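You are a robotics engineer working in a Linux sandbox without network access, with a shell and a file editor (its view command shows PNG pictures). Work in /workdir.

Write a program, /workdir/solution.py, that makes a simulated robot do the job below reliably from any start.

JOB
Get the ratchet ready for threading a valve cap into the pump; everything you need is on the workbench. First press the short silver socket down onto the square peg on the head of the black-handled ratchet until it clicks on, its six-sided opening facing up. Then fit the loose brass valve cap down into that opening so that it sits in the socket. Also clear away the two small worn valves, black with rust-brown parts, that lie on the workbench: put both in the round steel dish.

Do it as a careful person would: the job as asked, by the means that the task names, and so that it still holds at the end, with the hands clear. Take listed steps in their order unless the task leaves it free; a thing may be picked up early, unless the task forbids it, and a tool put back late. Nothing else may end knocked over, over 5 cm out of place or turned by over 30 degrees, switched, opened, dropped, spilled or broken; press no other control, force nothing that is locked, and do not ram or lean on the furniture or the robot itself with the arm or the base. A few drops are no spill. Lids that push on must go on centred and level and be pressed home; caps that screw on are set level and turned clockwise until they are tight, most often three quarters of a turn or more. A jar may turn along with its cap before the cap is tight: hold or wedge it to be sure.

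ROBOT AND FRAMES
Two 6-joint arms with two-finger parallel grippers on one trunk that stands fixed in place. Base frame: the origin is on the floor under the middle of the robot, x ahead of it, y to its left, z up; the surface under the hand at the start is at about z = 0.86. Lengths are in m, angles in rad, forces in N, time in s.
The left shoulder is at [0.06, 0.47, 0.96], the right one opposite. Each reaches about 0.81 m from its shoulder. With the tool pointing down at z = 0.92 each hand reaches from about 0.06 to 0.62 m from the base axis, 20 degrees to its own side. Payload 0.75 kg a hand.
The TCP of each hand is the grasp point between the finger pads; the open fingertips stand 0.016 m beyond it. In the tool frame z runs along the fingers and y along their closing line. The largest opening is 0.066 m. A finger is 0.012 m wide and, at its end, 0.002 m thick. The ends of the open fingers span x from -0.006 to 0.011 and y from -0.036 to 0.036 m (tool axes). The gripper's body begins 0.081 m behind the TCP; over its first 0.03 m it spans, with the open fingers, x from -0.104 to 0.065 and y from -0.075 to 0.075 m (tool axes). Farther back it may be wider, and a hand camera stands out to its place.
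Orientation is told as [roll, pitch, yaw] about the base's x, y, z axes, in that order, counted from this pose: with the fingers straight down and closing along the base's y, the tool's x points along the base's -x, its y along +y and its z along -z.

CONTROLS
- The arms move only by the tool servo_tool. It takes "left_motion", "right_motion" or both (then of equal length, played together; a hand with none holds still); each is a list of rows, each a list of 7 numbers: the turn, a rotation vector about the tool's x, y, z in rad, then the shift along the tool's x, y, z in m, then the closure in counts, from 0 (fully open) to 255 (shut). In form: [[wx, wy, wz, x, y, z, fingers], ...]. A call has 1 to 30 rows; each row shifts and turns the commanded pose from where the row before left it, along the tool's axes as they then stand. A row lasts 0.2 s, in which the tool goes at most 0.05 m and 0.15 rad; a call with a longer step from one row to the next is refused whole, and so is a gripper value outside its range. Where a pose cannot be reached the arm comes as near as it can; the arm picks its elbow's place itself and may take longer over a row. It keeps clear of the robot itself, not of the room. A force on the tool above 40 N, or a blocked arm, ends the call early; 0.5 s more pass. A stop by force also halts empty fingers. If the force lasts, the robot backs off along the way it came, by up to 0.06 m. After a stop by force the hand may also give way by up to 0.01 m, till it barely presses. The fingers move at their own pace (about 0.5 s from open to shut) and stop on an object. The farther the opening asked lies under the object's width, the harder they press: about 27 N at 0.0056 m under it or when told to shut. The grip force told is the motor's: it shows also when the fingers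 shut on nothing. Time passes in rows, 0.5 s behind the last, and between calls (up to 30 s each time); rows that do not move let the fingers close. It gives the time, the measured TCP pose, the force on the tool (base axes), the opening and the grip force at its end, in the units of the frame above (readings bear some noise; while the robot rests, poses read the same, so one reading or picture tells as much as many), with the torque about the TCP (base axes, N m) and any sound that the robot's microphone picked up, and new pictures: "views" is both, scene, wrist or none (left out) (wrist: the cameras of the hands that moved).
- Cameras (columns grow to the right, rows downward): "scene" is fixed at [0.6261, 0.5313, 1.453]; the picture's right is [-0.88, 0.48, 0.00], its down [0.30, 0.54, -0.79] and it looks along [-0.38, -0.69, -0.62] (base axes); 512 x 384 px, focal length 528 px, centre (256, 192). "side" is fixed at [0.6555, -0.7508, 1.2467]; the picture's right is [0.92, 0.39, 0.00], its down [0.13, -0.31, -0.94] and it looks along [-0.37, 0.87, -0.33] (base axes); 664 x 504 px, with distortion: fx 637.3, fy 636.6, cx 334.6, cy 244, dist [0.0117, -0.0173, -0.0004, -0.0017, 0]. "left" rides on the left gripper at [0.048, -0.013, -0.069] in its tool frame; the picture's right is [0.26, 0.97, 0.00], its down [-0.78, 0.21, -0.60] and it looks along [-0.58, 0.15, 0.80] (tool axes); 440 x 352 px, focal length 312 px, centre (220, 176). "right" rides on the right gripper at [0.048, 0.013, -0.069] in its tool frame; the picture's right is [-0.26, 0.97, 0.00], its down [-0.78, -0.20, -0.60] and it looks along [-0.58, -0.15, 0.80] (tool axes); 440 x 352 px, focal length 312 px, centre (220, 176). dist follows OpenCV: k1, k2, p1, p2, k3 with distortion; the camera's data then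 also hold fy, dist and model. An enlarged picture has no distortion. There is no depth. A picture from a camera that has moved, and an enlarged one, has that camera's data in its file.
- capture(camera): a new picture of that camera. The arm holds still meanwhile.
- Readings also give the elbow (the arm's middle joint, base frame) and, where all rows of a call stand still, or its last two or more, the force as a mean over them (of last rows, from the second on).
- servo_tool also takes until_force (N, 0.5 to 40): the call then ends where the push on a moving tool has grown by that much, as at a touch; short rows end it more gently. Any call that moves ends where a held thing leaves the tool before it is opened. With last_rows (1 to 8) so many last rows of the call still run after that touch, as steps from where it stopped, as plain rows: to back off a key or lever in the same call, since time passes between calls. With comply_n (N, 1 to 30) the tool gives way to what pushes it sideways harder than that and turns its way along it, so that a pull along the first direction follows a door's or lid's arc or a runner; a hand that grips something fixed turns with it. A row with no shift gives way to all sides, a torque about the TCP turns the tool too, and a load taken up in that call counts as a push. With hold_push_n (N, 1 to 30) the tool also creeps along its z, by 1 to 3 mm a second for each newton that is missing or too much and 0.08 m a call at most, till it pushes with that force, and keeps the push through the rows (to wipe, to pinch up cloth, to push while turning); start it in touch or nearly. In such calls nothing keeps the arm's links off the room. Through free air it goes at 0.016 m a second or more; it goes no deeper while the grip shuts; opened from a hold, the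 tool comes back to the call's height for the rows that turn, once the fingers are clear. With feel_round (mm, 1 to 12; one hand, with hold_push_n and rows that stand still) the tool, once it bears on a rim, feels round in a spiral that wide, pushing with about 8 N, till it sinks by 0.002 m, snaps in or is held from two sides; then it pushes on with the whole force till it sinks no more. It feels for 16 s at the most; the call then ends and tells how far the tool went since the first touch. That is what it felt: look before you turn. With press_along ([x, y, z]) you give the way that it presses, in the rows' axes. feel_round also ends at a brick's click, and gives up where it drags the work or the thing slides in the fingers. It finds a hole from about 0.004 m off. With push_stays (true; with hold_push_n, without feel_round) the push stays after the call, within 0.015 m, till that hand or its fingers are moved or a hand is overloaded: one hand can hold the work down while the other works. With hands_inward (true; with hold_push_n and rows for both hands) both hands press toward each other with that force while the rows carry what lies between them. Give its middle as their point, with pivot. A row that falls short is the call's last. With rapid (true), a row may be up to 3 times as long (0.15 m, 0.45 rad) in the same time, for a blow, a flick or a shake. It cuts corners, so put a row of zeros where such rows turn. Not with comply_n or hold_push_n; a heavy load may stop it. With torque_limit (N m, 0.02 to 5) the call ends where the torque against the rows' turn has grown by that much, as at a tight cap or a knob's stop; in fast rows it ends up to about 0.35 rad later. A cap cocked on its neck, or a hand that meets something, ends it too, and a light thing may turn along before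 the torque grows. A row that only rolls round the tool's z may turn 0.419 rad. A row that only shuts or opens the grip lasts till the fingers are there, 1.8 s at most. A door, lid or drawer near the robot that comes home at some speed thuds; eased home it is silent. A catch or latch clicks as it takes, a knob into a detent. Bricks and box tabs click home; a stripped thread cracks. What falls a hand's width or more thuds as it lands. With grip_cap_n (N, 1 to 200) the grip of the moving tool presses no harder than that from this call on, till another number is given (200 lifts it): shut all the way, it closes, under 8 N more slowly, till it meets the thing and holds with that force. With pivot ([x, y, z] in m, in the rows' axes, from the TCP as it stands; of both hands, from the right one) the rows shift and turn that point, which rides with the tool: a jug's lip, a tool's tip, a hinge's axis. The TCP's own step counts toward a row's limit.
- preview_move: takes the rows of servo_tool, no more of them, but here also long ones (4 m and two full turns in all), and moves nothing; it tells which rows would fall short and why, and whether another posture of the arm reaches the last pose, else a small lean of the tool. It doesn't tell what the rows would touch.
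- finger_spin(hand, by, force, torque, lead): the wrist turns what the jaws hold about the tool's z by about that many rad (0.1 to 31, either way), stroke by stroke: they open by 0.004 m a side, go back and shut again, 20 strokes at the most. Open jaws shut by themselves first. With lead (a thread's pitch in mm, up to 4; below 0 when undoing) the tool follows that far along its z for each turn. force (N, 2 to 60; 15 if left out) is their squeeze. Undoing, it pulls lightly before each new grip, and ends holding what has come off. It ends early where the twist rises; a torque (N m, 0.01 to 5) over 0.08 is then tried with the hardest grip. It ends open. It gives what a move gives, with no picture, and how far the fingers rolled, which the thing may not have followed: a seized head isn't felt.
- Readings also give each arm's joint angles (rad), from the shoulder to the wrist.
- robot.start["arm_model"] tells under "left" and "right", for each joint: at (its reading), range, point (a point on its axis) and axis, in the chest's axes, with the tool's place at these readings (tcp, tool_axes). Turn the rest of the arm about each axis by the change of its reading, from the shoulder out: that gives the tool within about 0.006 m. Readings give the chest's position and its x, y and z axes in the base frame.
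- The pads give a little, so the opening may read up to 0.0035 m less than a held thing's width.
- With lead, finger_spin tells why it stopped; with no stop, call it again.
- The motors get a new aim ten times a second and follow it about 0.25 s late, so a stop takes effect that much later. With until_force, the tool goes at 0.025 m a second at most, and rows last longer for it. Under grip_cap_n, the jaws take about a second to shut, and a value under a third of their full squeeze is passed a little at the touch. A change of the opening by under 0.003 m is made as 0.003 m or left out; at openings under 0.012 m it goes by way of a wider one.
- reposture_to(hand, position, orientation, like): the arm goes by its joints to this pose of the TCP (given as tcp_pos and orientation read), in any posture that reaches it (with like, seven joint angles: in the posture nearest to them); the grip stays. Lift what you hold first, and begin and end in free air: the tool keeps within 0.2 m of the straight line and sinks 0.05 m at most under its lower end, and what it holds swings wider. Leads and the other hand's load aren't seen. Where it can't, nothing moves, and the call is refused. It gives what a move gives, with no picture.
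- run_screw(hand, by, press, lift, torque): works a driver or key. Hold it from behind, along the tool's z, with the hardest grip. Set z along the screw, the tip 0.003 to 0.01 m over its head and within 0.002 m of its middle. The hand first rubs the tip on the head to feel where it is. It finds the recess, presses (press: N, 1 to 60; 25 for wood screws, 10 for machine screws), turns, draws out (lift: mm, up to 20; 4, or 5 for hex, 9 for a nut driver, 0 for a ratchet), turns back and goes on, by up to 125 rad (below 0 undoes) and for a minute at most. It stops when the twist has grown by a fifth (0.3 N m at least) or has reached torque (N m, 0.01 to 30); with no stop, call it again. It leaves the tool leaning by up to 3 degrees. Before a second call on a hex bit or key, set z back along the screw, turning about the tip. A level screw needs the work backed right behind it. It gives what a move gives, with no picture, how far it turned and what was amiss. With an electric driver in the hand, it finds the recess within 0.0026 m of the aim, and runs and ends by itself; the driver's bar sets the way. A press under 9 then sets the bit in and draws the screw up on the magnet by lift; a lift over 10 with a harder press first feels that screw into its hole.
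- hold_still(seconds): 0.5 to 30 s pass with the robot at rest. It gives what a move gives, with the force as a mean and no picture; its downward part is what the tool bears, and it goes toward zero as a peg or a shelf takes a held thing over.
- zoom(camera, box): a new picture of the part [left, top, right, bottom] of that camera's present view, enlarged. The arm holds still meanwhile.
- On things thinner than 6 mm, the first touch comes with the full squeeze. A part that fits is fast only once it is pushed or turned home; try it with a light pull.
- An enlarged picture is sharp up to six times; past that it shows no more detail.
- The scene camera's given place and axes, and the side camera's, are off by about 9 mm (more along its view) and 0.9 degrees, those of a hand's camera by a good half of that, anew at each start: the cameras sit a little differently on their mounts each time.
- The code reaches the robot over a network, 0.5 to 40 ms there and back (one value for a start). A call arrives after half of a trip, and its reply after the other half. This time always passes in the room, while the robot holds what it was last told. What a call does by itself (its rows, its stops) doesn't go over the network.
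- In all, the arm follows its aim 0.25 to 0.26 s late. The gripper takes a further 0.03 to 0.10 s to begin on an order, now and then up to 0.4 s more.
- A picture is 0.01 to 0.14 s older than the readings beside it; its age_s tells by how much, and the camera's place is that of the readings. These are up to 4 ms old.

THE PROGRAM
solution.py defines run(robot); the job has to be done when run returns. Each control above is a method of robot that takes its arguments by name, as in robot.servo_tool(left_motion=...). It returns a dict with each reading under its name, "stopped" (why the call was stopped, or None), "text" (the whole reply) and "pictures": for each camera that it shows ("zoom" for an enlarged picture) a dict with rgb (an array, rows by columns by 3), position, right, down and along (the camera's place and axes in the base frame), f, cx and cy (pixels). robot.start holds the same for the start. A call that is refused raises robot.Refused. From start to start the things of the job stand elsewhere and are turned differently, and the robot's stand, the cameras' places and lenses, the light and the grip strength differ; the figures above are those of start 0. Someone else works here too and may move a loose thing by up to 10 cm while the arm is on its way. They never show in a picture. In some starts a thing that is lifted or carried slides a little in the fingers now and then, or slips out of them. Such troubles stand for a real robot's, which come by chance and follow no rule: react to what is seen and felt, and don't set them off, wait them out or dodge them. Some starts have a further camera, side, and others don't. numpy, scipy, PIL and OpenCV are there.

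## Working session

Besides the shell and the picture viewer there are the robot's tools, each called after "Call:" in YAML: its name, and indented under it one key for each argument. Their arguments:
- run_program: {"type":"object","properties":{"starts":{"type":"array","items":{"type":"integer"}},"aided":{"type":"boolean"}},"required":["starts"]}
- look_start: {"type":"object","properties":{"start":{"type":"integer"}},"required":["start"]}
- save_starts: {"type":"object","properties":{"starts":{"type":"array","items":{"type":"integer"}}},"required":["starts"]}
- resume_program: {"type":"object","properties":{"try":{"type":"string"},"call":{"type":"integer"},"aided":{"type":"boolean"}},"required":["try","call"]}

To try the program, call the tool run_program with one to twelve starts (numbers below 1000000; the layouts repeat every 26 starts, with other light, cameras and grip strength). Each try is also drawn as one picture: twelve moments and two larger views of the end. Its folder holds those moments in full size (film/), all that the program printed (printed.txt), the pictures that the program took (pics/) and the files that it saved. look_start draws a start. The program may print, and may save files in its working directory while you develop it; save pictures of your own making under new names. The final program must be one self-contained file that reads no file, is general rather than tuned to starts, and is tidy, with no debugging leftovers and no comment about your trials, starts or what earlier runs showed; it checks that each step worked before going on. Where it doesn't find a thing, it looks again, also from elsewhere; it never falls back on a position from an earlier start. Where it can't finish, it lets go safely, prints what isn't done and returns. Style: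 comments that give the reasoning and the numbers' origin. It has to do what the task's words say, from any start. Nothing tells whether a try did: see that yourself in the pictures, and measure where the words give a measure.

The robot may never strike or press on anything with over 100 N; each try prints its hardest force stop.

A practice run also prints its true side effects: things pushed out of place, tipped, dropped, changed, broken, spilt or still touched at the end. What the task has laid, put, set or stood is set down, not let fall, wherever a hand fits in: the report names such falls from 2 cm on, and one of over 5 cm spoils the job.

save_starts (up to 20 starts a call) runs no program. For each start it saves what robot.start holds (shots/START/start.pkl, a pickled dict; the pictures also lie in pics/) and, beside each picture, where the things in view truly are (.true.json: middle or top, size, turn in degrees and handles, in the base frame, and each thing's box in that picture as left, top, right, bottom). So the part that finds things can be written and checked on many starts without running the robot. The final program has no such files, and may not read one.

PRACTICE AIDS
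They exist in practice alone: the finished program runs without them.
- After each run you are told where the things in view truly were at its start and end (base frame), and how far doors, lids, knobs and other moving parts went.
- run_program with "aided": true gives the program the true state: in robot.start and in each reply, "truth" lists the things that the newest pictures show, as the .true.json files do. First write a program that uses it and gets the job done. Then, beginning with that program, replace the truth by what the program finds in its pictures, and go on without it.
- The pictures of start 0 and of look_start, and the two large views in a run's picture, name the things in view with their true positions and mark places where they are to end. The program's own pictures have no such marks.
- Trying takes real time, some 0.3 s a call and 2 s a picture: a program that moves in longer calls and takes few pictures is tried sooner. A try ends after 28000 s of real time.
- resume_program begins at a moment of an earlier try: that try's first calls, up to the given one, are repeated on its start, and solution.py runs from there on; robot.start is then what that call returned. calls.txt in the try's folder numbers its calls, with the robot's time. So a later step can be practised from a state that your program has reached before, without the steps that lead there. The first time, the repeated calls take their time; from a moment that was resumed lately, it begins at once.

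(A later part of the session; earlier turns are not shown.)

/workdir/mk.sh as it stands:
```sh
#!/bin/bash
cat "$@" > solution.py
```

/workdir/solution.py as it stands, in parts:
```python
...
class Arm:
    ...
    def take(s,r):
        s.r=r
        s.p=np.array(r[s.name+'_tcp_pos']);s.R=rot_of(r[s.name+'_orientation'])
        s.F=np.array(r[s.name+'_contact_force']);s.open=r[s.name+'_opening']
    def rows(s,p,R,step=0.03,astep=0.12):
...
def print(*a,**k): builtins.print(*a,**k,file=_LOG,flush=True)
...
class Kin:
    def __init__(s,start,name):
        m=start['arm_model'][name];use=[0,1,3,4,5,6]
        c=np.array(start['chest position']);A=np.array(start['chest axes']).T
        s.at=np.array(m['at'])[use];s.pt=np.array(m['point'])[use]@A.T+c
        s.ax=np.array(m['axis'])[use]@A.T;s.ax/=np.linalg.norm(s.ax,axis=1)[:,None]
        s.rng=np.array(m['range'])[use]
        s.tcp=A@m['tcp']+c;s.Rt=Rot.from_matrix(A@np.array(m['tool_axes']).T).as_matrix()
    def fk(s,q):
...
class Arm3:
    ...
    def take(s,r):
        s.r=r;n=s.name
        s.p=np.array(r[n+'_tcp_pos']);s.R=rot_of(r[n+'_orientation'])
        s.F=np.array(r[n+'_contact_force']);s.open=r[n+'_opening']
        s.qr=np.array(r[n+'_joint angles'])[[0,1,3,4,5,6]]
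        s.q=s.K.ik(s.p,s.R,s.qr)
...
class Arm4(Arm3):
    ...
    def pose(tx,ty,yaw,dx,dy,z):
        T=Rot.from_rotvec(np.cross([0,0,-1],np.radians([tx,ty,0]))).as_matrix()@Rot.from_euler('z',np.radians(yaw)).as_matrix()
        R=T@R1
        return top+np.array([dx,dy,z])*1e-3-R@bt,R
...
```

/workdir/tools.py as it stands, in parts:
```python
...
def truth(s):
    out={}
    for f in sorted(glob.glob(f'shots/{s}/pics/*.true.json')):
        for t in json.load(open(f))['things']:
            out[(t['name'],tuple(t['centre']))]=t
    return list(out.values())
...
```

```bash
cd /workdir; cat > p0_head.py <<'E'
"""Press the socket onto the ratchet, seat the valve cap in it, put the two worn valves in the dish.

Lengths are in m and angles in rad; places are in the base frame unless a name says otherwise.
"""
from dataclasses import dataclass, field, replace

import cv2
import numpy as np
from scipy.optimize import minimize

BENCH = 0.86                    # height of the bench top, from the job sheet
UP = np.array([0.0, 0.0, 1.0])
FINGERS_DOWN = np.diag([-1.0, 1.0, -1.0])   # the tool's axes at orientation [0, 0, 0]
FULL_OPENING = 0.066
FINGERTIP = 0.016               # the fingertips' place along the tool's z


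class Setback(Exception):
    """A step did not come off; the job looks again and goes on from what it sees."""


def turn(vector):
    """The rotation matrix of a rotation vector."""
    return cv2.Rodrigues(np.asarray(vector, float))[0]


def turn_vector(matrix):
    """The rotation vector of a rotation matrix."""
    sine = np.array([matrix[2, 1] - matrix[1, 2], matrix[0, 2] - matrix[2, 0], matrix[1, 0] - matrix[0, 1]]) / 2
    size, cosine = np.linalg.norm(sine), (np.trace(matrix) - 1) / 2
    if cosine < -0.99:          # near a half turn the sine no longer gives the axis
        return cv2.Rodrigues(matrix)[0].ravel()
    return sine * np.arctan2(size, cosine) / max(size, 1e-12)


def hand_axes(yaw, lean):
    """Tool axes with the camera looking toward yaw and the fingers leaning that way from the vertical."""
    return turn([0, 0, yaw]) @ turn([0, -lean, 0]) @ FINGERS_DOWN


def heading(yaw):
    return np.array([np.cos(yaw), np.sin(yaw), 0.0])


def bearing(vector):
    return np.arctan2(vector[1], vector[0])


def nearest(angle, reference, period):
    """Of the angles that equal this one up to the period, the one nearest to the reference."""
    return reference + (angle - reference + period / 2) % period - period / 2


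def span(a, b):
    """The distance between two places, seen from above."""
    return float(np.hypot(a[0] - b[0], a[1] - b[1]))


E
cat > p1_arm.py <<'E'
# ---------------------------------------------------------------- arms

class Arm:
    """One arm, moved so that its soft joints end where they are wanted.

    Each joint stops short of its command, by an amount that depends on the way it last moved (friction) and on
    its load. The commands therefore carry an offset for each joint; the offsets are learned as the arm works.
    """

    JOINTS = [0, 1, 3, 4, 5, 6]                         # the third of the seven readings is a fixed joint
    SIDE = np.array([1, 1, 1, 1, -1, 1.0])              # the way each joint makes a fine approach
    RUN_UP = np.array([5, 10, 12, 8, 22, 8]) * 1e-3     # a little more than each joint's slack
    WRIST_TO_TCP = 0.2

    def __init__(self, robot, name):
        self.robot, self.name = robot, name
        self.mirror = -1 if name == "left" else 1       # the sense of the first and last joint
        model = robot.start["arm_model"][name]
        chest, axes = np.array(robot.start["chest position"]), np.array(robot.start["chest axes"])
        self.home = np.array(model["at"])[self.JOINTS]
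        self.ranges = np.array(model["range"])[self.JOINTS]
        self.pivots = np.array(model["point"])[self.JOINTS] @ axes + chest
        self.hinges = np.array(model["axis"])[self.JOINTS] @ axes
        self.hinges /= np.linalg.norm(self.hinges, axis=1)[:, None]
        self.home_tcp = np.array(model["tcp"]) @ axes + chest
        self.home_axes = turn(turn_vector((np.array(model["tool_axes"]) @ axes).T))
        self.shoulder = self.pivots[1]
        self.lag = np.array([3, 9, 8, 4, -7, 2]) * 1e-3  # command less reading after a move toward SIDE
        self.closure = 0.0
        self.read(robot.start)
        self.command = self.tcp, self.axes
        self.restart_path()

    def read(self, reply):
        self.reply = reply
        self.tcp = np.array(reply[self.name + "_tcp_pos"])
        roll, pitch, yaw = reply[self.name + "_orientation"]
        self.axes = turn([0, 0, yaw]) @ turn([0, pitch, 0]) @ turn([roll, 0, 0]) @ FINGERS_DOWN
        self.opening = reply[self.name + "_opening"]
        self.q = self.inverse(self.tcp, self.axes, np.array(reply[self.name + "_joint angles"])[self.JOINTS])

    def forward(self, q):
        """The TCP, the tool's axes and the Jacobian at these joint angles."""
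        rotation, shift, hinges, pivots = np.eye(3), np.zeros(3), [], []
        for hinge, pivot, angle in zip(self.hinges, self.pivots, q - self.home):
            hinges.append(rotation @ hinge)
            pivots.append(rotation @ pivot + shift)
            rotation = rotation @ turn(hinge * angle)
            shift = pivots[-1] - rotation @ pivot
        tcp, hinges = rotation @ self.home_tcp + shift, np.array(hinges)
        return tcp, rotation @ self.home_axes, np.vstack([np.cross(hinges, tcp - np.array(pivots)).T, hinges.T])

    def inverse(self, tcp, axes, q):
        """The joint angles for a pose, by damped Newton steps from q."""
        for _ in range(30):
            at, turned, jacobian = self.forward(q)
            error = np.r_[tcp - at, turn_vector(axes @ turned.T)]
            if np.abs(error).max() < 1e-6:
                break
            step = np.linalg.solve(jacobian.T @ jacobian + 1e-6 * np.eye(6), jacobian.T @ error)
            q = q + step * min(1, 0.3 / np.abs(step).max())
        return q

    def stretch(self, tcp, axes):
        """How far the wrist is from the shoulder at this pose; upper arm and forearm make 0.606 together."""
        return np.linalg.norm(tcp - self.WRIST_TO_TCP * axes[:, 2] - self.shoulder)

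    def posture(self, tcp, axes):
        """The elbow-up joint angles for a pose, or None if it is near a joint's end or a straight wrist."""
        if not 0.22 < self.stretch(tcp, axes) < 0.585:
            return None
        out = bearing(tcp - self.WRIST_TO_TCP * axes[:, 2] - self.shoulder)
        roll = out - nearest(bearing(axes[:, 1]) - np.pi / 2, out, 2 * np.pi)
        q = self.inverse(tcp, axes, np.array([self.mirror * out, 0.3, 1.1, 0, 1.0, self.mirror * roll]))
        inside = np.all(q > self.ranges[:, 0] + 0.08) and np.all(q < self.ranges[:, 1] - 0.08)
        reached = np.linalg.norm(self.forward(q)[0] - tcp) < 1e-4
        return q if inside and reached and q[4] > 0.25 and abs(q[3]) < 1.6 else None

    def back_lag(self, q):
        """The offsets after a move against SIDE: friction reverses, and at the shoulder it grows with the reach."""
        tcp, axes, _ = self.forward(q)
        reach = span(tcp - self.WRIST_TO_TCP * axes[:, 2], self.shoulder)
        return self.lag - self.SIDE * np.array([7, 8 + 70 * reach, 15, 7, 14, 7]) * 1e-3

    def restart_path(self):
        """Let the next path begin where the arm is, without whatever push it has on."""
        self.wanted = self.q
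        ends = self.lag, self.back_lag(self.q)
        self.offset = np.clip(self.commanded_joints() - self.q, np.minimum(*ends), np.maximum(*ends))

    def commanded_joints(self):
        return self.inverse(*self.command, self.q)

    def play(self, aims):
        """Command these joint angles one after the other, as rows within the limits of a row and of a call."""
        rows, poses = [], []
        tcp, axes = self.command
        for aim in aims:
            to_tcp, to_axes, _ = self.forward(aim)
            shift, spin = to_tcp - tcp, turn_vector(axes.T @ to_axes)
            parts = 1 + int(max(np.linalg.norm(shift) / 0.048, np.linalg.norm(spin) / 0.145))
            for _ in range(parts):
                rows.append([*(spin / parts).tolist(), *(axes.T @ shift / parts).tolist(), self.closure])
                tcp, axes = tcp + shift / parts, axes @ turn(spin / parts)
                poses.append((tcp, axes))
        for first in range(0, len(rows), 30):
            self.read(self.robot.servo_tool(**{self.name + "_motion": rows[first:first + 30]}))
            self.command = poses[first:first + 30][-1]
            if self.reply["stopped"]:
                self.command = self.tcp, self.axes      # a stop makes the measured pose the commanded one
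                self.restart_path()
                raise Setback(self.reply["stopped"])

    def aims_along(self, postures):
        """The commands that take the joints through these postures; a joint that reverses takes up its slack first."""
        aims = []
        for q in postures:
            way = (q - self.wanted) * self.SIDE
            offset = np.where(way > 0.0007, self.lag, np.where(way < -0.0007, self.back_lag(q), self.offset))
            if np.abs(offset - self.offset).max() > 0.004:
                aims.append(self.wanted + offset)
            self.wanted, self.offset = q, offset
            aims.append(q + offset)
        return aims

    def postures_along(self, poses):
        postures = [self.wanted]
        for tcp, axes in poses:
            postures.append(self.inverse(tcp, axes, postures[-1]))
        return postures[1:]

    def follow(self, poses):
        """Go through these closely spaced poses, to a millimetre or two."""
        self.play(self.aims_along(self.postures_along(poses)))

    def shift(self, vector, step=0.02):
        """Go straight by this vector from where the tool is, at one step a row."""
        self.restart_path()
        parts = int(np.ceil(np.linalg.norm(vector) / step))
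        self.follow([(self.tcp + np.array(vector) * (k + 1) / parts, self.axes) for k in range(parts)])

    def travel(self, tcp, axes, height, step=0.035):
        """Go up to the height, across, and down to the pose.

        The way across is straight; the tool turns on it as it would with all joints moving evenly, which keeps
        the wrist off its ends.
        """
        if self.tcp[2] < height - 0.004:
            self.shift((height - self.tcp[2]) * UP, min(step, 0.02))
        over = np.r_[tcp[:2], max(height, tcp[2])]
        goal = self.posture(tcp, axes)
        if goal is None:
            raise Setback("a pose is out of reach")
        self.restart_path()
        start, goal = self.q, self.inverse(over, axes, goal)
        parts = 1 + int(max(np.linalg.norm(over - self.tcp) / step, np.abs(goal - start).max() / 0.12))
        postures = []
        for part in np.arange(1, parts + 1) / parts:
            q = start + part * (goal - start)
            postures.append(self.inverse(self.tcp + part * (over - self.tcp), self.forward(q)[1], q))
        self.play(self.aims_along(postures))
        if over[2] > tcp[2] + 0.002:
            self.shift(tcp - self.tcp)

    def place(self, tcp, axes, tolerance=0.001, tries=3):
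        """Settle on a nearby pose: every joint comes up to it from its SIDE, where its lag is repeatable."""
        for _ in range(tries):
            q = self.inverse(tcp, axes, self.q)
            self.restart_path()
            back = self.aims_along([q - self.SIDE * self.RUN_UP])[-1]
            self.play([back, back, q + self.lag - self.SIDE * self.RUN_UP / 2, q + self.lag])
            self.lag += 0.7 * (self.commanded_joints() - self.q - self.lag)
            if np.linalg.norm((self.tcp - tcp) * [1, 1, 0.5]) < tolerance:
                break
        self.restart_path()

    def fingers(self, opening):
        self.closure = float(np.clip(255 * (1 - opening / FULL_OPENING), 0, 255))
        self.read(self.robot.servo_tool(**{self.name + "_motion": [[0, 0, 0, 0, 0, 0, self.closure]]}))


E
cat > p2_plan.py <<'E'
# ---------------------------------------------------------------- things and room for the hand

@dataclass
class Kind:
    radius: float       # seen from above, standing
    height: float
    width: float        # between the fingers
    grip_height: float  # of the middle of the fingers' hold, above the thing's foot


# Sizes as measured in the pictures. Socket and cap are held across two flats of their hexagons.
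KINDS = {
    "socket": Kind(0.016, 0.032, 0.028, 0.020),
    "cap": Kind(0.013, 0.025, 0.022, 0.022),
    "valve": Kind(0.009, 0.018, 0.016, 0.012),
}
DISH_RADIUS, DISH_HEIGHT = 0.075, 0.042
PEG_TOP = 0.0325                # above the bench
PEG_DEPTH = 0.010               # how far the socket goes onto the peg
RATCHET_LENGTH = 0.24           # from the peg to the end of the handle
HOLD = np.array([0.0, 0.0, 0.010])      # the middle of the fingers' hold, in the tool frame


@dataclass
class Thing:
    kind: str
    foot: np.ndarray                    # the middle of its lower end; of the ratchet, the bench under the peg
    yaw: float = 0.0                    # toward a corner of its hexagon; of the ratchet, along the handle
    axis: np.ndarray = field(default_factory=UP.copy)   # from its foot to its top
    score: float = 0.0


def lattice(xs, ys, zs):
    """Points about a centimetre apart through a box."""
    ticks = [np.linspace(low, high, 2 + int((high - low) / 0.014)) for low, high in (xs, ys, zs)]
    return np.stack(np.meshgrid(*ticks), -1).reshape(-1, 3)


# The job sheet gives the body's outline; the pictures show it to be a cross of the fingers' rail and two mounts.
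HAND_BODY = np.vstack([lattice((-0.03, 0.03), (-0.075, 0.075), (-0.115, -0.081)),
                       lattice((-0.104, -0.03), (-0.037, 0.037), (-0.125, -0.081)),
                       lattice((0.03, 0.065), (-0.035, 0.035), (-0.115, -0.065))])


def hand_points(opening):
    """Points that outline the hand in the tool frame; the fingers are wedges that thicken toward the body."""
    points = [HAND_BODY]
    for back in np.linspace(0, 0.097, 10):
        for x in (-0.006 - 0.1 * back, 0.006 + 0.25 * back):
            for y in (opening / 2, opening / 2 + 0.003 + 0.38 * back):
                points.append([[x, y, FINGERTIP - back], [x, -y, FINGERTIP - back]])
    return np.vstack(points)


def gap_to(thing, points):
    """How far each point is from a thing, which is taken as its outline from above drawn up to its height."""
    flat = points[:, :2] - thing.foot[:2]
    if thing.kind == "dish":
        aside, top = np.abs(np.hypot(*flat.T) - DISH_RADIUS + 0.004) - 0.004, BENCH + DISH_HEIGHT
    elif thing.kind == "ratchet":
        way = heading(thing.yaw)[:2]
        along = np.clip(flat @ way, 0, RATCHET_LENGTH - 0.014)
        aside, top = np.hypot(*(flat - along[:, None] * way).T) - 0.016, BENCH + PEG_TOP
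    else:
        kind = KINDS[thing.kind]
        aside = np.hypot(*(flat - thing.axis[:2] * kind.height / 2).T) - kind.radius
        top = thing.foot[2] + kind.height
    return np.maximum(aside, points[:, 2] - top)


def washer_front(y):
    """The x up to which there is room: the washer stands at the back of the bench, its wheel ahead on the right."""
    return np.where(y < 0.03, 0.505, 0.555)


def crowding(tcp, axes, opening, others):
    """The cost of the hand's coming close to other things, the bench or the washer at this pose."""
    points = hand_points(opening) @ axes.T + tcp
    gaps = [gap_to(thing, points).min() for thing in others] + [points[:len(HAND_BODY), 2].min() - BENCH - 0.008]
    # Where the hand has a thing to fetch, there is room at least to a little behind that thing.
    hold = tcp + axes @ HOLD
    washer = (points[:, 0] - np.maximum(washer_front(points[:, 1]), hold[0] + 0.025)).max()
    # A gap of 15 mm covers the errors of a far look and of the arm; a narrower one costs ever more.
    return sum((max(0.0, 0.015 - gap) / 0.006) ** 2 for gap in gaps) + (max(0.0, washer) / 0.008) ** 2


@dataclass
class Approach:
    cost: float
    arm: Arm
    yaw: float
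    lean: float

    @property
    def axes(self):
        return hand_axes(self.yaw, self.lean)

    def tcp(self, hold):
        return hold - self.axes @ HOLD


ALL_YAWS = np.radians(np.arange(-180, 180, 15))
ALL_LEANS = np.radians([5, 15, 22, 30, 38, 46])


def approaches(arm, hold, yaws, leans, opening, others):
    """The ways in which this arm can bring the middle of its hold to a place, the best first."""
    ways = []
    for yaw in yaws:
        twist = nearest(yaw - bearing(hold - arm.shoulder), 0, 2 * np.pi)
        for lean in leans if abs(twist) < 2.0 else ():
            way = Approach(0.0, arm, yaw, lean)
            stretch = arm.stretch(way.tcp(hold), way.axes)
            if stretch < 0.58:
                # Best are a slight lean, a hand in line with its arm, and an arm that is not stretched out.
                way.cost = (((lean - 0.26) / 0.35) ** 2 + (twist / 1.0) ** 2 + (max(0.0, stretch - 0.54) / 0.03) ** 2
                            + crowding(way.tcp(hold), way.axes, opening, others))
                ways.append(way)
    ways.sort(key=lambda way: way.cost)
    return (way for way in ways if arm.posture(way.tcp(hold), way.axes) is not None)


E
cat > t_plan.py <<'E'
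import time
exec(open('p0_head.py').read()+open('p1_arm.py').read()+open('p2_plan.py').read())
import tools
class Rb: pass
NM={'wrench socket':'socket','brass valve cap':'cap','worn valve':'valve','steel parts dish':'dish','ratchet wrench drive':'ratchet'}
for s in range(26):
    rb=Rb();rb.start=tools.start(s);A=[Arm(rb,'left'),Arm(rb,'right')]
    T=[Thing(NM[t['name']],np.r_[t['centre'][:2],BENCH],np.radians(t.get('yaw',90))) for t in tools.truth(s) if t['name'] in NM]
    o=[];t0=time.time()
    peg=[t for t in T if t.kind=='ratchet'][0]
    for t in sorted(T,key=lambda t:t.kind):
        if t.kind not in KINDS: continue
        k=KINDS[t.kind];oth=[u for u in T if u is not t]
        if t.kind=='valve': oth=[u for u in oth if u.kind not in('socket','cap')]+[Thing('socket',peg.foot+[0,0,0.033])]
        yaws=ALL_YAWS if t.kind=='valve' else t.yaw+np.arange(6)*np.pi/3
        b=[next(approaches(a,t.foot+k.grip_height*UP,yaws,ALL_LEANS,k.width+0.024,oth),None) for a in (A if t.kind=='valve' else A[:1])]
        o.append(t.kind[0]+':'+'/'.join('--' if w is None else '%.1f y%d l%d'%(w.cost,round(np.degrees(nearest(w.yaw,0,2*np.pi))),round(np.degrees(w.lean))) for w in b))
    print(s,' | '.join(o),'%.1fs'%(time.time()-t0))
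E
python t_plan.py
```

```text
0 c:2.1 y8 l38 | s:1.5 y18 l5 | v:2.7 y-15 l22/0.0 y45 l15 | v:1.5 y0 l5/4.2 y105 l38 0.1s
1 c:0.2 y-34 l22 | s:0.3 y-70 l22 | v:0.6 y-60 l30/0.0 y45 l15 | v:2.8 y-15 l38/1.8 y15 l38 0.1s
2 c:0.0 y-57 l15 | s:0.1 y-52 l15 | v:4.3 y-30 l15/0.0 y60 l15 | v:0.0 y-45 l15/2.4 y60 l30 0.1s
3 c:2.8 y-55 l46 | s:0.0 y-43 l15 | v:1.2 y0 l5/3.0 y120 l30 | v:0.3 y-75 l22/0.0 y45 l15 0.1s
4 c:1.3 y-36 l38 | s:0.1 y-28 l15 | v:5.3 y-45 l46/4.6 y-15 l38 | v:2.0 y0 l30/0.0 y60 l15 0.1s
5 c:0.3 y-8 l15 | s:0.1 y-62 l15 | v:1.7 y-105 l30/0.2 y75 l15 | v:1.5 y-30 l38/1.6 y30 l38 0.1s
6 c:0.6 y-1 l15 | s:0.5 y-34 l5 | v:1.0 y-30 l30/0.1 y75 l15 | v:0.0 y-45 l15/5.0 y60 l46 0.1s
7 c:0.6 y-42 l30 | s:0.2 y3 l15 | v:0.7 y-15 l5/3.2 y120 l38 | v:1.5 y-60 l38/0.2 y60 l22 0.1s
8 c:2.0 y18 l5 | s:0.2 y-15 l15 | v:--/2.3 y-15 l38 | v:3.2 y-75 l5/0.2 y75 l15 0.1s
9 c:0.1 y-17 l15 | s:0.0 y-19 l15 | v:3.0 y-75 l15/0.1 y60 l15 | v:5.0 y-150 l22/5.2 y165 l5 0.1s
10 c:0.1 y-57 l15 | s:0.0 y-17 l15 | v:3.7 y-30 l15/1.0 y105 l15 | v:0.0 y-45 l15/8.9 y75 l46 0.1s
11 c:0.4 y-21 l15 | s:0.2 y-5 l15 | v:1.8 y-105 l30/0.0 y45 l15 | v:0.2 y-30 l22/0.8 y60 l30 0.1s
12 c:0.2 y-14 l15 | s:0.3 y-46 l22 | v:3.4 y-105 l30/0.0 y45 l15 | v:0.8 y-75 l30/0.0 y60 l15 0.1s
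13 c:3.9 y33 l46 | s:0.0 y-31 l15 | v:4.2 y0 l38/0.2 y75 l15 | v:0.0 y-45 l15/5.1 y75 l46 0.1s
14 c:3.6 y-35 l5 | s:0.1 y-18 l15 | v:1.0 y-30 l15/3.1 y90 l15 | v:0.5 y-30 l22/0.2 y45 l15 0.1s
15 c:0.7 y-31 l30 | s:0.0 y-40 l15 | v:1.9 y-15 l38/1.6 y15 l38 | v:2.5 y0 l5/6.1 y120 l30 0.1s
16 c:0.1 y-19 l15 | s:0.2 y-58 l22 | v:2.2 y-15 l30/0.0 y60 l15 | v:2.4 y0 l5/1.9 y15 l5 0.1s
17 c:0.0 y-29 l15 | s:0.1 y-40 l15 | v:2.6 y15 l5/7.0 y120 l46 | v:0.0 y-45 l15/4.2 y60 l46 0.1s
18 c:0.9 y-39 l30 | s:0.1 y-49 l15 | v:0.0 y-45 l15/0.4 y60 l22 | v:0.6 y-60 l5/0.1 y75 l15 0.1s
19 c:0.2 y-72 l15 | s:0.1 y-14 l15 | v:--/1.8 y0 l38 | v:1.8 y-105 l30/0.0 y45 l15 0.1s
20 c:2.4 y2 l38 | s:0.1 y-6 l15 | v:7.7 y-105 l38/0.0 y60 l15 | v:--/2.7 y0 l38 0.1s
21 c:1.3 y-52 l38 | s:0.6 y-6 l22 | v:2.0 y-90 l38/0.2 y60 l22 | v:1.2 y0 l5/-- 0.1s
22 c:0.1 y-65 l15 | s:0.0 y-10 l15 | v:1.4 y-60 l38/3.5 y-15 l38 | v:0.3 y-45 l5/0.3 y90 l15 0.1s
23 c:0.3 y-14 l15 | s:0.1 y-44 l15 | v:0.6 y-45 l30/0.0 y45 l15 | v:0.0 y-60 l15/0.8 y75 l30 0.1s
24 c:0.0 y-50 l15 | s:0.1 y-60 l15 | v:1.2 y0 l5/2.1 y120 l30 | v:1.5 y-30 l38/2.2 y15 l38 0.1s
25 c:1.1 y6 l15 | s:0.1 y-3 l15 | v:0.0 y-45 l15/2.1 y60 l38 | v:4.2 y-45 l46/10.4 y15 l38 0.1s
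```

```bash
cd /workdir; cat > d0_log.py <<'E'
import builtins, pickle
_LOG=open('log.txt','w')
def log(*a): builtins.print(*a,file=_LOG,flush=True)
np.set_printoptions(legacy='1.25',suppress=True,linewidth=200)
def mm(v): return (np.array(v)*1e3).round(1)
NM={'wrench socket':'socket','brass valve cap':'cap','worn valve':'valve','steel parts dish':'dish','ratchet wrench drive':'ratchet'}
DATA=[]
def keep(tag,arm,reply,cam):
    p=dict(reply['pictures'][cam]);p['png']=cv2.imencode('.png',p.pop('rgb'))[1]
    DATA.append(dict(tag=tag,arm=arm.name,pic=p,tcp=np.array(reply[arm.name+'_tcp_pos']),rpy=reply[arm.name+'_orientation'],opening=reply[arm.name+'_opening'],truth=reply.get('truth'),clock=reply['clock']))
    pickle.dump(DATA,open('data.pkl','wb'))
E
cat > d1_aided.py <<'E'
def tf(r,name): return [t for t in r['truth'] if t['name']==name]
def things_of(r):
    out=[]
    for t in r['truth']:
        k=NM.get(t['name'])
        if not k: continue
        c=np.array(t['centre'])
        if k in KINDS: out.append(Thing(k,c-KINDS[k].height/2*UP,np.radians(t['yaw']),score=t['tilt']))
        elif k=='dish': out.append(Thing(k,np.r_[c[:2],BENCH]))
        else:
            w=tf(r,'ratchet wrench')
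            y=w[0]['yaw'] if w else -90
            out.append(Thing(k,np.r_[c[:2],BENCH],np.radians(y+180),score=np.radians(5.5+y+90+t['now'])))
    return out
class Job:
    def __init__(s,robot):
        s.robot=robot;s.arms=[Arm(robot,'left'),Arm(robot,'right')];s.things=things_of(robot.start)
    def shot(s,arm,tag):
        r=s.robot.capture(camera=arm.name);arm.read(r);keep(tag,arm,r,arm.name);s.pic=r['pictures'][arm.name];return things_of(r)
    def zoom(s,arm,X,half,tag):
        p=s.pic;d=X-p['position'];z=d@p['along'];u,v=p['cx']+p['f']*(d@p['right'])/z,p['cy']+p['f']*(d@p['down'])/z
        b=np.array([u-half,v-0.8*half,u+half,v+0.8*half]);b[::2]+=max(0,-b[0])-max(0,b[2]-440);b[1::2]+=max(0,-b[1])-max(0,b[3]-352)
        r=s.robot.zoom(camera=arm.name,box=[int(x) for x in b]);keep(tag,arm,r,'zoom')
    def see(s,arm,thing,tag):
        l=[t for t in s.shot(arm,tag) if t.kind==thing.kind]
        return min(l,key=lambda t:span(t.foot,thing.foot)) if l else None
    def park(s,arm,y=0.29):
        arm.travel(np.array([0.27,-arm.mirror*y,1.13]),hand_axes(0,-0.1),1.0,0.045)
    def survey(s):
        seen=[]
        for a in s.arms:
            if a.closure: a.fingers(FULL_OPENING)
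            s.park(a);seen+=s.shot(a,'survey')
        for a in s.arms:
            s.park(a,0.09);seen+=s.shot(a,'survey');s.park(a)
        s.things=[]
        for t in seen:
            if not any(u.kind==t.kind and span(u.foot,t.foot)<0.005 for u in s.things): s.things.append(t)
    def one(s,k): return [t for t in s.things if t.kind==k][0]
    def fetch(s,t,arms,leans=ALL_LEANS):
        k=KINDS[t.kind];oth=[u for u in s.things if u is not t];op=k.width+0.024
        if t.score>20: raise RuntimeError('tipped '+t.kind)
        yaws=ALL_YAWS if t.kind=='valve' else t.yaw+np.arange(6)*np.pi/3
        hold=t.foot+k.grip_height*UP
        ways=[next(approaches(a,hold,yaws,leans,op,oth),None) for a in arms]
        w=min([w for w in ways if w],key=lambda w:w.cost);a=w.arm
        log('fetch',t.kind,a.name,'cost %.1f yaw %.0f lean %.0f'%(w.cost,np.degrees(w.yaw),np.degrees(w.lean)))
        a.fingers(op);a.travel(w.tcp(hold)+0.045*UP,w.axes,0.98);a.place(w.tcp(hold)+0.045*UP,w.axes,tries=1)
        n=s.see(a,t,'hover_'+t.kind)
        if n is None or span(n.foot,t.foot)>0.005: log('MOVED before hover',t.kind,n and mm(n.foot-t.foot));raise Setback('moved')
        a.shift(-0.04*UP);a.place(w.tcp(hold),w.axes,0.0015,2);log('  err',mm(a.tcp-w.tcp(hold)),mm(a.lag))
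        n=s.see(a,t,'around_'+t.kind)
        if n is None or span(n.foot,t.foot)>0.005: log('MOVED after hover',t.kind,n and mm(n.foot-t.foot));raise Setback('moved')
        a.fingers(0);log('  opening',a.opening);s.held=t.kind
        a.shift(0.012*UP,0.004);n=s.see(a,t,'held_'+t.kind);log('  held',mm(n.foot-t.foot),n.score,np.degrees(n.yaw-t.yaw))
        s.things.remove(t)
        return w,n
    def socket(s):
        w,n=s.fetch(s.one('socket'),s.arms[:1],np.radians([15,22]));a=w.arm;peg=s.one('ratchet')
        foot=a.axes.T@(n.foot-a.tcp);S=a.axes.T@turn([0,0,nearest(n.yaw,w.yaw,np.pi/3)])
        def pose(yaw,tilt,d,z):
            R=turn(np.cross(-UP,heading(u))*tilt)@turn([0,0,yaw])@S.T
            return peg.foot+(PEG_TOP+z)*UP+d-R@foot,R
        T=np.radians(20)
        for att in range(6):
            out=bearing(peg.foot-a.shoulder);u=nearest(peg.score+np.pi/4,out,np.pi/2);U=heading(u)
            key=np.radians([30,60,0][att%3])
            for rep in range(3):
                yaw=nearest(peg.score+key,out,np.pi/2)
                look=pose(yaw,T,0.012*heading(yaw),0.020)
                a.travel(*look,look[0][2],0.025);a.place(*look,tries=1)
                seen=s.shot(a,'look_peg');s.zoom(a,peg.foot+0.028*UP,60,'zoom_peg')
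                n=[t for t in seen if t.kind=='socket'][0];old=peg;peg=[t for t in seen if t.kind=='ratchet'][0]
                ax=a.axes@S[:,2];f=n.foot+0.016*UP-0.016*ax;log('  inhand change',mm(a.axes.T@(f-a.tcp)-foot),'tilt',n.score,'peg moved',mm(peg.foot-old.foot));foot=a.axes.T@(f-a.tcp)
                if span(peg.foot,old.foot)<0.01:break
            yaw=nearest(peg.score+key,yaw,np.pi/2);u=nearest(peg.score+np.pi/4,u,np.pi/2);U=heading(u)
            D=0.0042
            a.place(*pose(yaw,T,-D*U,0.003));log('  hover err',mm(a.tcp-pose(yaw,T,-D*U,0.003)[0]),'q',a.q.round(2))
            def tr(tag):
                e=a.tcp+a.axes@foot-peg.foot-PEG_TOP*UP;log('    ',tag,'along %.1f across %.1f z %.1f'%(e@U*1e3,e@np.cross(UP,U)*1e3,e[2]*1e3),a.reply[a.name+'_contact_force'],'snap' in a.reply['text']);return e
            a.follow([pose(yaw,T,-D*U,z) for z in (0.001,-0.0015,-0.003)]);tr('low')
            for c in (0,1):
                a.follow([pose(yaw,T,D*U*(c-j/3),-0.003) for j in (2,1,0)]);tr('slide')
            for f in (0.75,0.5,0.25,0):
                a.follow([pose(yaw,T*g,D*U,-0.003-0.005*(1-g)) for g in (f+0.17,f+0.08,f)]);e=tr('up')
            seen=s.shot(a,'after_try');n=[t for t in seen if t.kind=='socket'][0];p2=[t for t in seen if t.kind=='ratchet'][0]
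            log('TRY',att,'depth',mm(e[2]),'true z',mm(n.foot[2]-0.8925),'rel',mm(n.foot-p2.foot)[:2],'relyaw %.1f'%np.degrees(nearest(n.yaw-p2.score,0,np.pi/2)),'tilt',n.score,'drive %.1f'%np.degrees(p2.score-peg.score),'drag',mm(p2.foot-peg.foot))
            if e[2]<-0.0045:
                for k in range(8):
                    J=a.forward(a.q)[2];a.play([a.commanded_joints()+J[:3].T@-UP*0.015]);tr('press')
                    if 'snap' in a.reply['text']:break
                a.restart_path();a.follow([(a.tcp,a.axes)]);a.fingers(0.05);a.shift(0.05*UP)
                seen=s.shot(a,'seated');n=[t for t in seen if t.kind=='socket'][0];log('SEATED',n.foot,n.score)
                s.things=[t for t in s.things if t.kind!='ratchet']+[n,[t for t in seen if t.kind=='ratchet'][0]];return
            a.shift(0.012*UP,0.003);peg=p2
        raise RuntimeError('no fit')
    def cap(s):
        w,n=s.fetch(s.one('cap'),s.arms[:1]);a=w.arm;so=s.one('socket')
        foot=a.axes.T@(n.foot-a.tcp);S=a.axes.T@turn([0,0,nearest(n.yaw,w.yaw,np.pi/3)])
        def pose(d,z):
            R=turn([0,0,yaw])@S.T
            return so.foot+(0.032+z)*UP+d-R@foot,R
        yaw=nearest(so.yaw,bearing(so.foot-a.shoulder),np.pi/3)
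        look=pose(0.012*heading(yaw),0.014);a.travel(*look,look[0][2],0.025);a.place(*look,tries=1)
        seen=s.shot(a,'look_socket');n=[t for t in seen if t.kind=='cap'][0];so=[t for t in seen if t.kind=='socket'][0];foot=a.axes.T@(n.foot-a.tcp)
        yaw+=nearest(so.yaw-n.yaw,0,np.pi/3)
        a.place(*pose(0,0.002));
        for z in (-0.006,-0.012,-0.019):
            a.follow([pose(0,z+dz) for dz in (0.004,0.002,0)]);n=s.see(a,so.__class__('cap',so.foot),'cap_in');log('   cap',mm(n.foot-so.foot-0.032*UP),n.score,np.degrees(nearest(n.yaw-so.yaw,0,np.pi/3)).round(),a.reply[a.name+'_contact_force'])
        a.fingers(0.046);a.shift(0.04*UP);n=s.see(a,n,'cap_done');log('CAP',mm(n.foot-so.foot-0.032*UP),n.score,np.degrees(nearest(n.yaw-so.yaw,0,np.pi/3)).round());s.things.append(n)
    def valve(s,t):
        d=s.one('dish');R=s.arms[1]
        k=KINDS['valve'];direct=next(approaches(R,t.foot+k.grip_height*UP,ALL_YAWS,ALL_LEANS,0.04,[u for u in s.things if u is not t]),None)
        direct=direct is not None and direct.cost<4
        s.park(s.arms[0 if direct else 1])
        w,n=s.fetch(t,[R] if direct else s.arms[:1]);a=w.arm
        if direct: spots=[d.foot+0.025*heading(y)+0.002*UP for y in np.arange(6)*np.pi/3]
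        else: spots=[np.array([x,y,BENCH]) for x in (0.3,0.35,0.4,0.44) for y in (-0.1,-0.05,0,0.05)]
        best=[]
        for p in spots:
            if not direct and span(p,d.foot)<0.1:continue
            c=next(approaches(a,p+k.grip_height*UP,ALL_YAWS,[w.lean] if not direct else ALL_LEANS[ALL_LEANS<=w.lean+1e-6],0.03,s.things),None)
            c2=next(approaches(R,p+k.grip_height*UP,ALL_YAWS,ALL_LEANS,0.04,s.things),None)
            if c and c2: best.append((c.cost+c2.cost+3*abs(c.lean-w.lean),c,p))
        _,c,p=min(best,key=lambda b:b[0]);tcp=c.tcp(p+k.grip_height*UP)
        a.travel(tcp+0.055*UP,c.axes,0.955,0.025);a.place(tcp+0.055*UP,c.axes,tries=1);n=s.see(a,d,'look_dish')
        if direct and span(n.foot,d.foot)>0.005: log('MOVED dish',mm(n.foot-d.foot))
        a.shift(-0.05*UP,0.012);a.place(tcp,c.axes,tries=1);n=s.see(a,replace(t,foot=p),'set_valve');log('  set',mm(n.foot-p),n.score)
        a.fingers(0.03);a.shift(0.06*UP);n=s.see(a,n,'valve_done');log('VALVE',direct,n.foot,n.score);s.things.append(n)
    def go(s):
        for rnd in range(6):
            s.survey()
            try:
                if s.one('socket').foot[2]<0.87: s.socket()
                if s.one('cap').foot[2]<0.87: s.cap()
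                while True:
                    l=[t for t in s.things if t.kind=='valve' and span(t.foot,s.one('dish').foot)>0.07]
                    if not l:break
                    s.valve(l[0])
                break
            except Setback as e:
                log('SETBACK',e,[(a.name,a.tcp) for a in s.arms],s.arms[0].reply['clock'])
                for a in s.arms:
                    if a.tcp[2]<1.0:
                        a.fingers(0.05);s.shot(a,'setback');a.shift(0.06*UP);s.shot(a,'setback')
        s.survey()
def run(robot):
    try: Job(robot).go()
    except Exception:
        import traceback;log(traceback.format_exc()[-600:])
E
./mk.sh p0_head.py d0_log.py p1_arm.py p2_plan.py d1_aided.py; python -c "import ast;ast.parse(open('solution.py').read())"
```

```text
(no output)
```

Call:
run_program:
  starts: [1,2,3]
  aided: true

```text
start 1: the program ran to its end; ended at 2 s after 2 calls; force stops 0; side effects: none; picture: runs/026_start1/film.png
truly, at the start (base frame, m): ratchet wrench drive middle [0.31, -0.058, 0.887], turned to -0.0 degrees (shut 0.0, open 360.0); brass valve cap middle [0.459, 0.075, 0.873], turned -94.0 degrees; wrench socket middle [0.449, 0.008, 0.876], turned 50.0 degrees; worn valve middle [0.417, -0.053, 0.869], turned 163.0 degrees; steel parts dish middle [0.38, -0.228, 0.881], turned 1.0 degrees; worn valve middle [0.471, -0.048, 0.869], turned -9.0 degrees; ratchet wrench middle [0.31, 0.053, 0.874], turned -90.0 degrees; ratchet wrench reversing dial middle [0.31, -0.058, 0.863], turned to -0.0 degrees (shut 0.0, open 40.0); wheel middle [0.543, -0.184, 0.962], turned to -0.0 degrees (shut 0.0, open 360.0); off button middle [0.566, -0.212, 1.194], slid to -0.0 (shut 0.0, open 0.004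); on button middle [0.566, -0.212, 1.214], slid to -0.0 (shut 0.0, open 0.004); coupler sleeve middle [0.568, 0.118, 1.209], slid to -0.0 (shut 0.0, open 0.005); relief valve middle [0.63, -0.039, 1.144], turned 0.0 degrees; brass blanking plug middle [0.635, -0.017, 1.208], turned 0.0 degrees; flat screwdriver middle [0.502, 0.368, 0.87], turned 1.0 degrees; pressure knob middle [0.639, 0.118, 1.279], turned to 0.0 degrees (shut 0.0, open 330.0)
truly, at the end (base frame, m): ratchet wrench drive middle [0.31, -0.058, 0.887], turned to -0.0 degrees (shut 0.0, open 360.0); brass valve cap middle [0.459, 0.075, 0.873], turned -94.0 degrees; wrench socket middle [0.449, 0.008, 0.876], turned 50.0 degrees; worn valve middle [0.417, -0.053, 0.869], turned 163.0 degrees; steel parts dish middle [0.38, -0.228, 0.881], turned 1.0 degrees; worn valve middle [0.471, -0.048, 0.869], turned -9.0 degrees; ratchet wrench reversing dial middle [0.31, -0.058, 0.863], turned to -0.0 degrees (shut 0.0, open 40.0); wheel middle [0.543, -0.184, 0.962], turned to -0.0 degrees (shut 0.0, open 360.0); off button middle [0.566, -0.212, 1.194], slid to -0.0 (shut 0.0, open 0.004); on button middle [0.566, -0.212, 1.214], slid to -0.0 (shut 0.0, open 0.004); flat screwdriver middle [0.502, 0.368, 0.87], turned 1.0 degrees; ratchet wrench middle [0.31, 0.053, 0.874], turned -90.0 degrees; torque setting grip middle [0.398, 0.459, 0.874], turned to 0.0 degrees (shut 0.0, open 300.0); relief valve middle [0.63, -0.039, 1.144], turned 0.0 degrees; coupler sleeve middle [0.568, 0.118, 1.209], slid to -0.0 (shut 0.0, open 0.005); long-nose pliers middle [0.403, 0.537, 0.866], turned 8.0 degrees
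truly, parts that move: ratchet wrench drive turns from 0 (shut) to 360 (open) degrees: -0 at the start, -0 to -0 on the way, -0 at the end; ratchet wrench reversing dial turns from 0 (shut) to 40 (open) degrees: -0 at the start, -0 to -0 on the way, -0 at the end; wheel turns from 0 (shut) to 360 (open) degrees: -0 at the start, -0 to -0 on the way, -0 at the end; off button slides from 0 (shut) to 4 (open) mm: -0 at the start, -0 to -0 on the way, -0 at the end; on button slides from 0 (shut) to 4 (open) mm: -0 at the start, -0 to -0 on the way, -0 at the end; coupler sleeve slides from 0 (shut) to 5 (open) mm: -0 at the start, -0 to -0 on the way, -0 at the end; pressure knob turns from 0 (shut) to 330 (open) degrees: 0 at the start, 0 to 0 on the way, 0 at the end; torque setting grip turns from 0 (shut) to 300 (open) degrees: 0 at the start, 0 to 0 on the way, 0 at the end

start 2: the program ran to its end; ended at 2 s after 2 calls; force stops 0; side effects: none; picture: runs/026_start2/film.png
truly, at the start (base frame, m): ratchet wrench drive middle [0.31, -0.008, 0.887], turned to -0.0 degrees (shut 0.0, open 360.0); brass valve cap middle [0.401, 0.074, 0.873], turned 63.0 degrees; wrench socket middle [0.46, 0.225, 0.876], turned -172.0 degrees; worn valve middle [0.343, -0.071, 0.869], turned 104.0 degrees; steel parts dish middle [0.436, -0.203, 0.881], turned -138.0 degrees; worn valve middle [0.39, 0.117, 0.869], turned -7.0 degrees; ratchet wrench middle [0.31, 0.103, 0.874], turned -90.0 degrees; wheel middle [0.543, -0.134, 0.962], turned to -0.0 degrees (shut 0.0, open 360.0); off button middle [0.566, -0.162, 1.194], slid to -0.0 (shut 0.0, open 0.004); on button middle [0.566, -0.162, 1.214], slid to -0.0 (shut 0.0, open 0.004); coupler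 sleeve middle [0.568, 0.168, 1.209], slid to -0.0 (shut 0.0, open 0.005); relief valve middle [0.63, 0.011, 1.144], turned 0.0 degrees; brass blanking plug middle [0.635, 0.033, 1.208], turned 0.0 degrees; flat screwdriver middle [0.502, 0.418, 0.87], turned 1.0 degrees; pressure knob middle [0.639, 0.168, 1.279], turned to 0.0 degrees (shut 0.0, open 330.0); warning tag middle [0.639, -0.305, 1.099], turned to -0.0 degrees (shut 0.0, open 80.0)
truly, at the end (base frame, m): ratchet wrench drive middle [0.31, -0.008, 0.887], turned to -0.0 degrees (shut 0.0, open 360.0); brass valve cap middle [0.401, 0.074, 0.873], turned 63.0 degrees; wrench socket middle [0.46, 0.225, 0.876], turned -172.0 degrees; worn valve middle [0.343, -0.071, 0.869], turned 104.0 degrees; steel parts dish middle [0.436, -0.203, 0.881], turned -138.0 degrees; worn valve middle [0.39, 0.117, 0.869], turned -7.0 degrees; ratchet wrench middle [0.31, 0.103, 0.874], turned -90.0 degrees; wheel middle [0.543, -0.134, 0.962], turned to -0.0 degrees (shut 0.0, open 360.0); off button middle [0.566, -0.162, 1.194], slid to -0.0 (shut 0.0, open 0.004); on button middle [0.566, -0.162, 1.214], slid to -0.0 (shut 0.0, open 0.004); coupler sleeve middle [0.568, 0.168, 1.209], slid to -0.0 (shut 0.0, open 0.005); flat screwdriver middle [0.502, 0.418, 0.87], turned 1.0 degrees; torque setting grip middle [0.398, 0.509, 0.874], turned to 0.0 degrees (shut 0.0, open 300.0); relief valve middle [0.63, 0.011, 1.144], turned 0.0 degrees; brass blanking plug middle [0.635, 0.033, 1.208], turned 0.0 degrees; long-nose pliers middle [0.403, 0.587, 0.866], turned 8.0 degrees
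truly, parts that move: ratchet wrench drive turns from 0 (shut) to 360 (open) degrees: -0 at the start, -0 to -0 on the way, -0 at the end; wheel turns from 0 (shut) to 360 (open) degrees: -0 at the start, -0 to -0 on the way, -0 at the end; off button slides from 0 (shut) to 4 (open) mm: -0 at the start, -0 to -0 on the way, -0 at the end; on button slides from 0 (shut) to 4 (open) mm: -0 at the start, -0 to -0 on the way, -0 at the end; coupler sleeve slides from 0 (shut) to 5 (open) mm: -0 at the start, -0 to -0 on the way, -0 at the end; pressure knob turns from 0 (shut) to 330 (open) degrees: 0 at the start, 0 to 0 on the way, 0 at the end; warning tag turns from 0 (shut) to 80 (open) degrees: -0 at the start, -0 to -0 on the way, -0 at the end; torque setting grip turns from 0 (shut) to 300 (open) degrees: 0 at the start, 0 to 0 on the way, 0 at the end

start 3: the program ran to its end; ended at 2 s after 2 calls; force stops 0; side effects: none; picture: runs/026_start3/film.png
truly, at the start (base frame, m): ratchet wrench drive middle [0.31, -0.008, 0.887], turned to -0.0 degrees (shut 0.0, open 360.0); brass valve cap middle [0.47, -0.029, 0.873], turned 65.0 degrees; wrench socket middle [0.437, 0.114, 0.876], turned 17.0 degrees; worn valve middle [0.365, 0.052, 0.869], turned -133.0 degrees; steel parts dish middle [0.397, -0.202, 0.881], turned 42.0 degrees; worn valve middle [0.413, -0.02, 0.869], turned 11.0 degrees; ratchet wrench middle [0.31, 0.103, 0.874], turned -90.0 degrees; ratchet wrench reversing dial middle [0.31, -0.008, 0.863], turned to -0.0 degrees (shut 0.0, open 40.0); wheel middle [0.543, -0.134, 0.962], turned to -0.0 degrees (shut 0.0, open 360.0); off button middle [0.566, -0.162, 1.194], slid to -0.0 (shut 0.0, open 0.004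); on button middle [0.566, -0.162, 1.214], slid to -0.0 (shut 0.0, open 0.004); coupler sleeve middle [0.568, 0.168, 1.209], slid to -0.0 (shut 0.0, open 0.005); relief valve middle [0.63, 0.011, 1.144], turned 0.0 degrees; brass blanking plug middle [0.635, 0.033, 1.208], turned 0.0 degrees; warning tag middle [0.639, -0.306, 1.099], turned to -0.0 degrees (shut 0.0, open 80.0); pressure knob middle [0.639, 0.168, 1.279], turned to 0.0 degrees (shut 0.0, open 330.0)
truly, at the end (base frame, m): ratchet wrench drive middle [0.31, -0.008, 0.887], turned to -0.0 degrees (shut 0.0, open 360.0); brass valve cap middle [0.47, -0.029, 0.873], turned 65.0 degrees; wrench socket middle [0.437, 0.114, 0.876], turned 17.0 degrees; worn valve middle [0.365, 0.052, 0.869], turned -133.0 degrees; steel parts dish middle [0.397, -0.202, 0.881], turned 42.0 degrees; worn valve middle [0.413, -0.02, 0.869], turned 11.0 degrees; ratchet wrench reversing dial middle [0.31, -0.008, 0.863], turned to -0.0 degrees (shut 0.0, open 40.0); wheel middle [0.543, -0.134, 0.962], turned to -0.0 degrees (shut 0.0, open 360.0); ratchet wrench middle [0.31, 0.103, 0.874], turned -90.0 degrees; off button middle [0.566, -0.162, 1.194], slid to -0.0 (shut 0.0, open 0.004); on button middle [0.566, -0.162, 1.214], slid to -0.0 (shut 0.0, open 0.004); coupler sleeve middle [0.568, 0.168, 1.209], slid to -0.0 (shut 0.0, open 0.005); flat screwdriver middle [0.502, 0.417, 0.87], turned 1.0 degrees; torque setting grip middle [0.399, 0.509, 0.874], turned to 0.0 degrees (shut 0.0, open 300.0); relief valve middle [0.63, 0.011, 1.144], turned 0.0 degrees; brass blanking plug middle [0.635, 0.033, 1.208], turned 0.0 degrees
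truly, parts that move: ratchet wrench drive turns from 0 (shut) to 360 (open) degrees: -0 at the start, -0 to -0 on the way, -0 at the end; ratchet wrench reversing dial turns from 0 (shut) to 40 (open) degrees: -0 at the start, -0 to -0 on the way, -0 at the end; wheel turns from 0 (shut) to 360 (open) degrees: -0 at the start, -0 to -0 on the way, -0 at the end; off button slides from 0 (shut) to 4 (open) mm: -0 at the start, -0 to -0 on the way, -0 at the end; on button slides from 0 (shut) to 4 (open) mm: -0 at the start, -0 to -0 on the way, -0 at the end; coupler sleeve slides from 0 (shut) to 5 (open) mm: -0 at the start, -0 to -0 on the way, -0 at the end; warning tag turns from 0 (shut) to 80 (open) degrees: -0 at the start, -0 to -0 on the way, -0 at the end; pressure knob turns from 0 (shut) to 330 (open) degrees: 0 at the start, 0 to 0 on the way, 0 at the end
```

```bash
cd /workdir; cat runs/026_start1/log.txt; ls runs/026_start1
```

```text
     ~~~~~~~~~~~~~^^
  File "solution.py", line 504, in go
    s.survey()
    ~~~~~~~~^^
  File "solution.py", line 405, in survey
    s.park(a);seen+=s.shot(a,'survey')
                    ~~~~~~^^^^^^^^^^^^
  File "solution.py", line 391, in shot
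    r=s.robot.capture(camera=arm.name);arm.read(r);keep(tag,arm,r,arm.name);s.pic=r['pictures'][arm.name];return things_of(r)
                                       ~~~~~~~~^^^
  File "solution.py", line 105, in read
    self.tcp = np.array(reply[self.name + "_tcp_pos"])
                        ~~~~~^^^^^^^^^^^^^^^^^^^^^^^^
KeyError: 'left_tcp_pos'

calls.txt
film
film.png
log.txt
pics
printed.txt
solution.py
```

```bash
cd /workdir; sed -i "s/r=s.robot.capture(camera=arm.name);arm.read(r);/r=s.robot.capture(camera=arm.name);/" d1_aided.py
sed -i "s/tcp=np.array(reply\[arm.name+'_tcp_pos'\]),rpy=reply\[arm.name+'_orientation'\],opening=reply\[arm.name+'_opening'\]/tcp=arm.tcp,axes=arm.axes,opening=arm.opening/; s/clock=reply\['clock'\]/clock=arm.reply['clock']/" d0_log.py
./mk.sh p0_head.py d0_log.py p1_arm.py p2_plan.py d1_aided.py
```

```text
(no output)
```

Call:
run_program:
  starts: [2]
  aided: true

```text
start 2: the program ran to its end; ended at 73 s after 68 calls; force stops 0; side effects: valve cap tipped; picture: runs/027_start2/film.png
truly, at the start (base frame, m): ratchet wrench drive middle [0.31, -0.008, 0.887], turned to -0.0 degrees (shut 0.0, open 360.0); brass valve cap middle [0.401, 0.074, 0.873], turned 63.0 degrees; wrench socket middle [0.46, 0.225, 0.876], turned -172.0 degrees; worn valve middle [0.343, -0.071, 0.869], turned 104.0 degrees; steel parts dish middle [0.436, -0.203, 0.881], turned -138.0 degrees; worn valve middle [0.39, 0.117, 0.869], turned -7.0 degrees; ratchet wrench middle [0.31, 0.103, 0.874], turned -90.0 degrees; wheel middle [0.543, -0.134, 0.962], turned to -0.0 degrees (shut 0.0, open 360.0); off button middle [0.566, -0.162, 1.194], slid to -0.0 (shut 0.0, open 0.004); on button middle [0.566, -0.162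, 1.214], slid to -0.0 (shut 0.0, open 0.004); coupler sleeve middle [0.568, 0.168, 1.209], slid to -0.0 (shut 0.0, open 0.005); relief valve middle [0.63, 0.011, 1.144], turned 0.0 degrees; brass blanking plug middle [0.635, 0.033, 1.208], turned 0.0 degrees; flat screwdriver middle [0.502, 0.418, 0.87], turned 1.0 degrees; pressure knob middle [0.639, 0.168, 1.279], turned to 0.0 degrees (shut 0.0, open 330.0); warning tag middle [0.639, -0.305, 1.099], turned to -0.0 degrees (shut 0.0, open 80.0)
truly, at the end (base frame, m): ratchet wrench drive middle [0.312, -0.009, 0.887], turned to -0.0 degrees (shut 0.0, open 360.0); brass valve cap middle [0.421, -0.007, 0.87], turned -42.0 degrees; wrench socket middle [0.312, -0.009, 0.898], turned -174.0 degrees; worn valve middle [0.343, -0.071, 0.869], turned 104.0 degrees; steel parts dish middle [0.436, -0.203, 0.881], turned -138.0 degrees; worn valve middle [0.39, 0.117, 0.869], turned -7.0 degrees; ratchet wrench middle [0.311, 0.102, 0.874], turned -89.0 degrees; off button middle [0.566, -0.162, 1.194], slid to -0.0 (shut 0.0, open 0.004); on button middle [0.566, -0.162, 1.214], slid to -0.0 (shut 0.0, open 0.004); coupler sleeve middle [0.568, 0.168, 1.209], slid to -0.0 (shut 0.0, open 0.005); flat screwdriver middle [0.502, 0.418, 0.87], turned 1.0 degrees; wheel middle [0.543, -0.134, 0.962], turned to -0.0 degrees (shut 0.0, open 360.0); warning tag middle [0.639, -0.305, 1.099], turned to -0.0 degrees (shut 0.0, open 80.0); pressure knob middle [0.639, 0.168, 1.279], turned to 0.0 degrees (shut 0.0, open 330.0)
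truly, parts that move: ratchet wrench drive turns from 0 (shut) to 360 (open) degrees: -0 at the start, -0.1 to -0 on the way, -0 at the end; wheel turns from 0 (shut) to 360 (open) degrees: -0 at the start, -0 to -0 on the way, -0 at the end; off button slides from 0 (shut) to 4 (open) mm: -0 at the start, -0 to -0 on the way, -0 at the end; on button slides from 0 (shut) to 4 (open) mm: -0 at the start, -0 to -0 on the way, -0 at the end; coupler sleeve slides from 0 (shut) to 5 (open) mm: -0 at the start, -0 to -0 on the way, -0 at the end; pressure knob turns from 0 (shut) to 330 (open) degrees: 0 at the start, 0 to 0 on the way, 0 at the end; warning tag turns from 0 (shut) to 80 (open) degrees: -0 at the start, -0 to -0 on the way, -0 at the end; torque setting grip turns from 0 (shut) to 300 (open) degrees: 0 at the start, 0 to 0 on the way, 0 at the end
```

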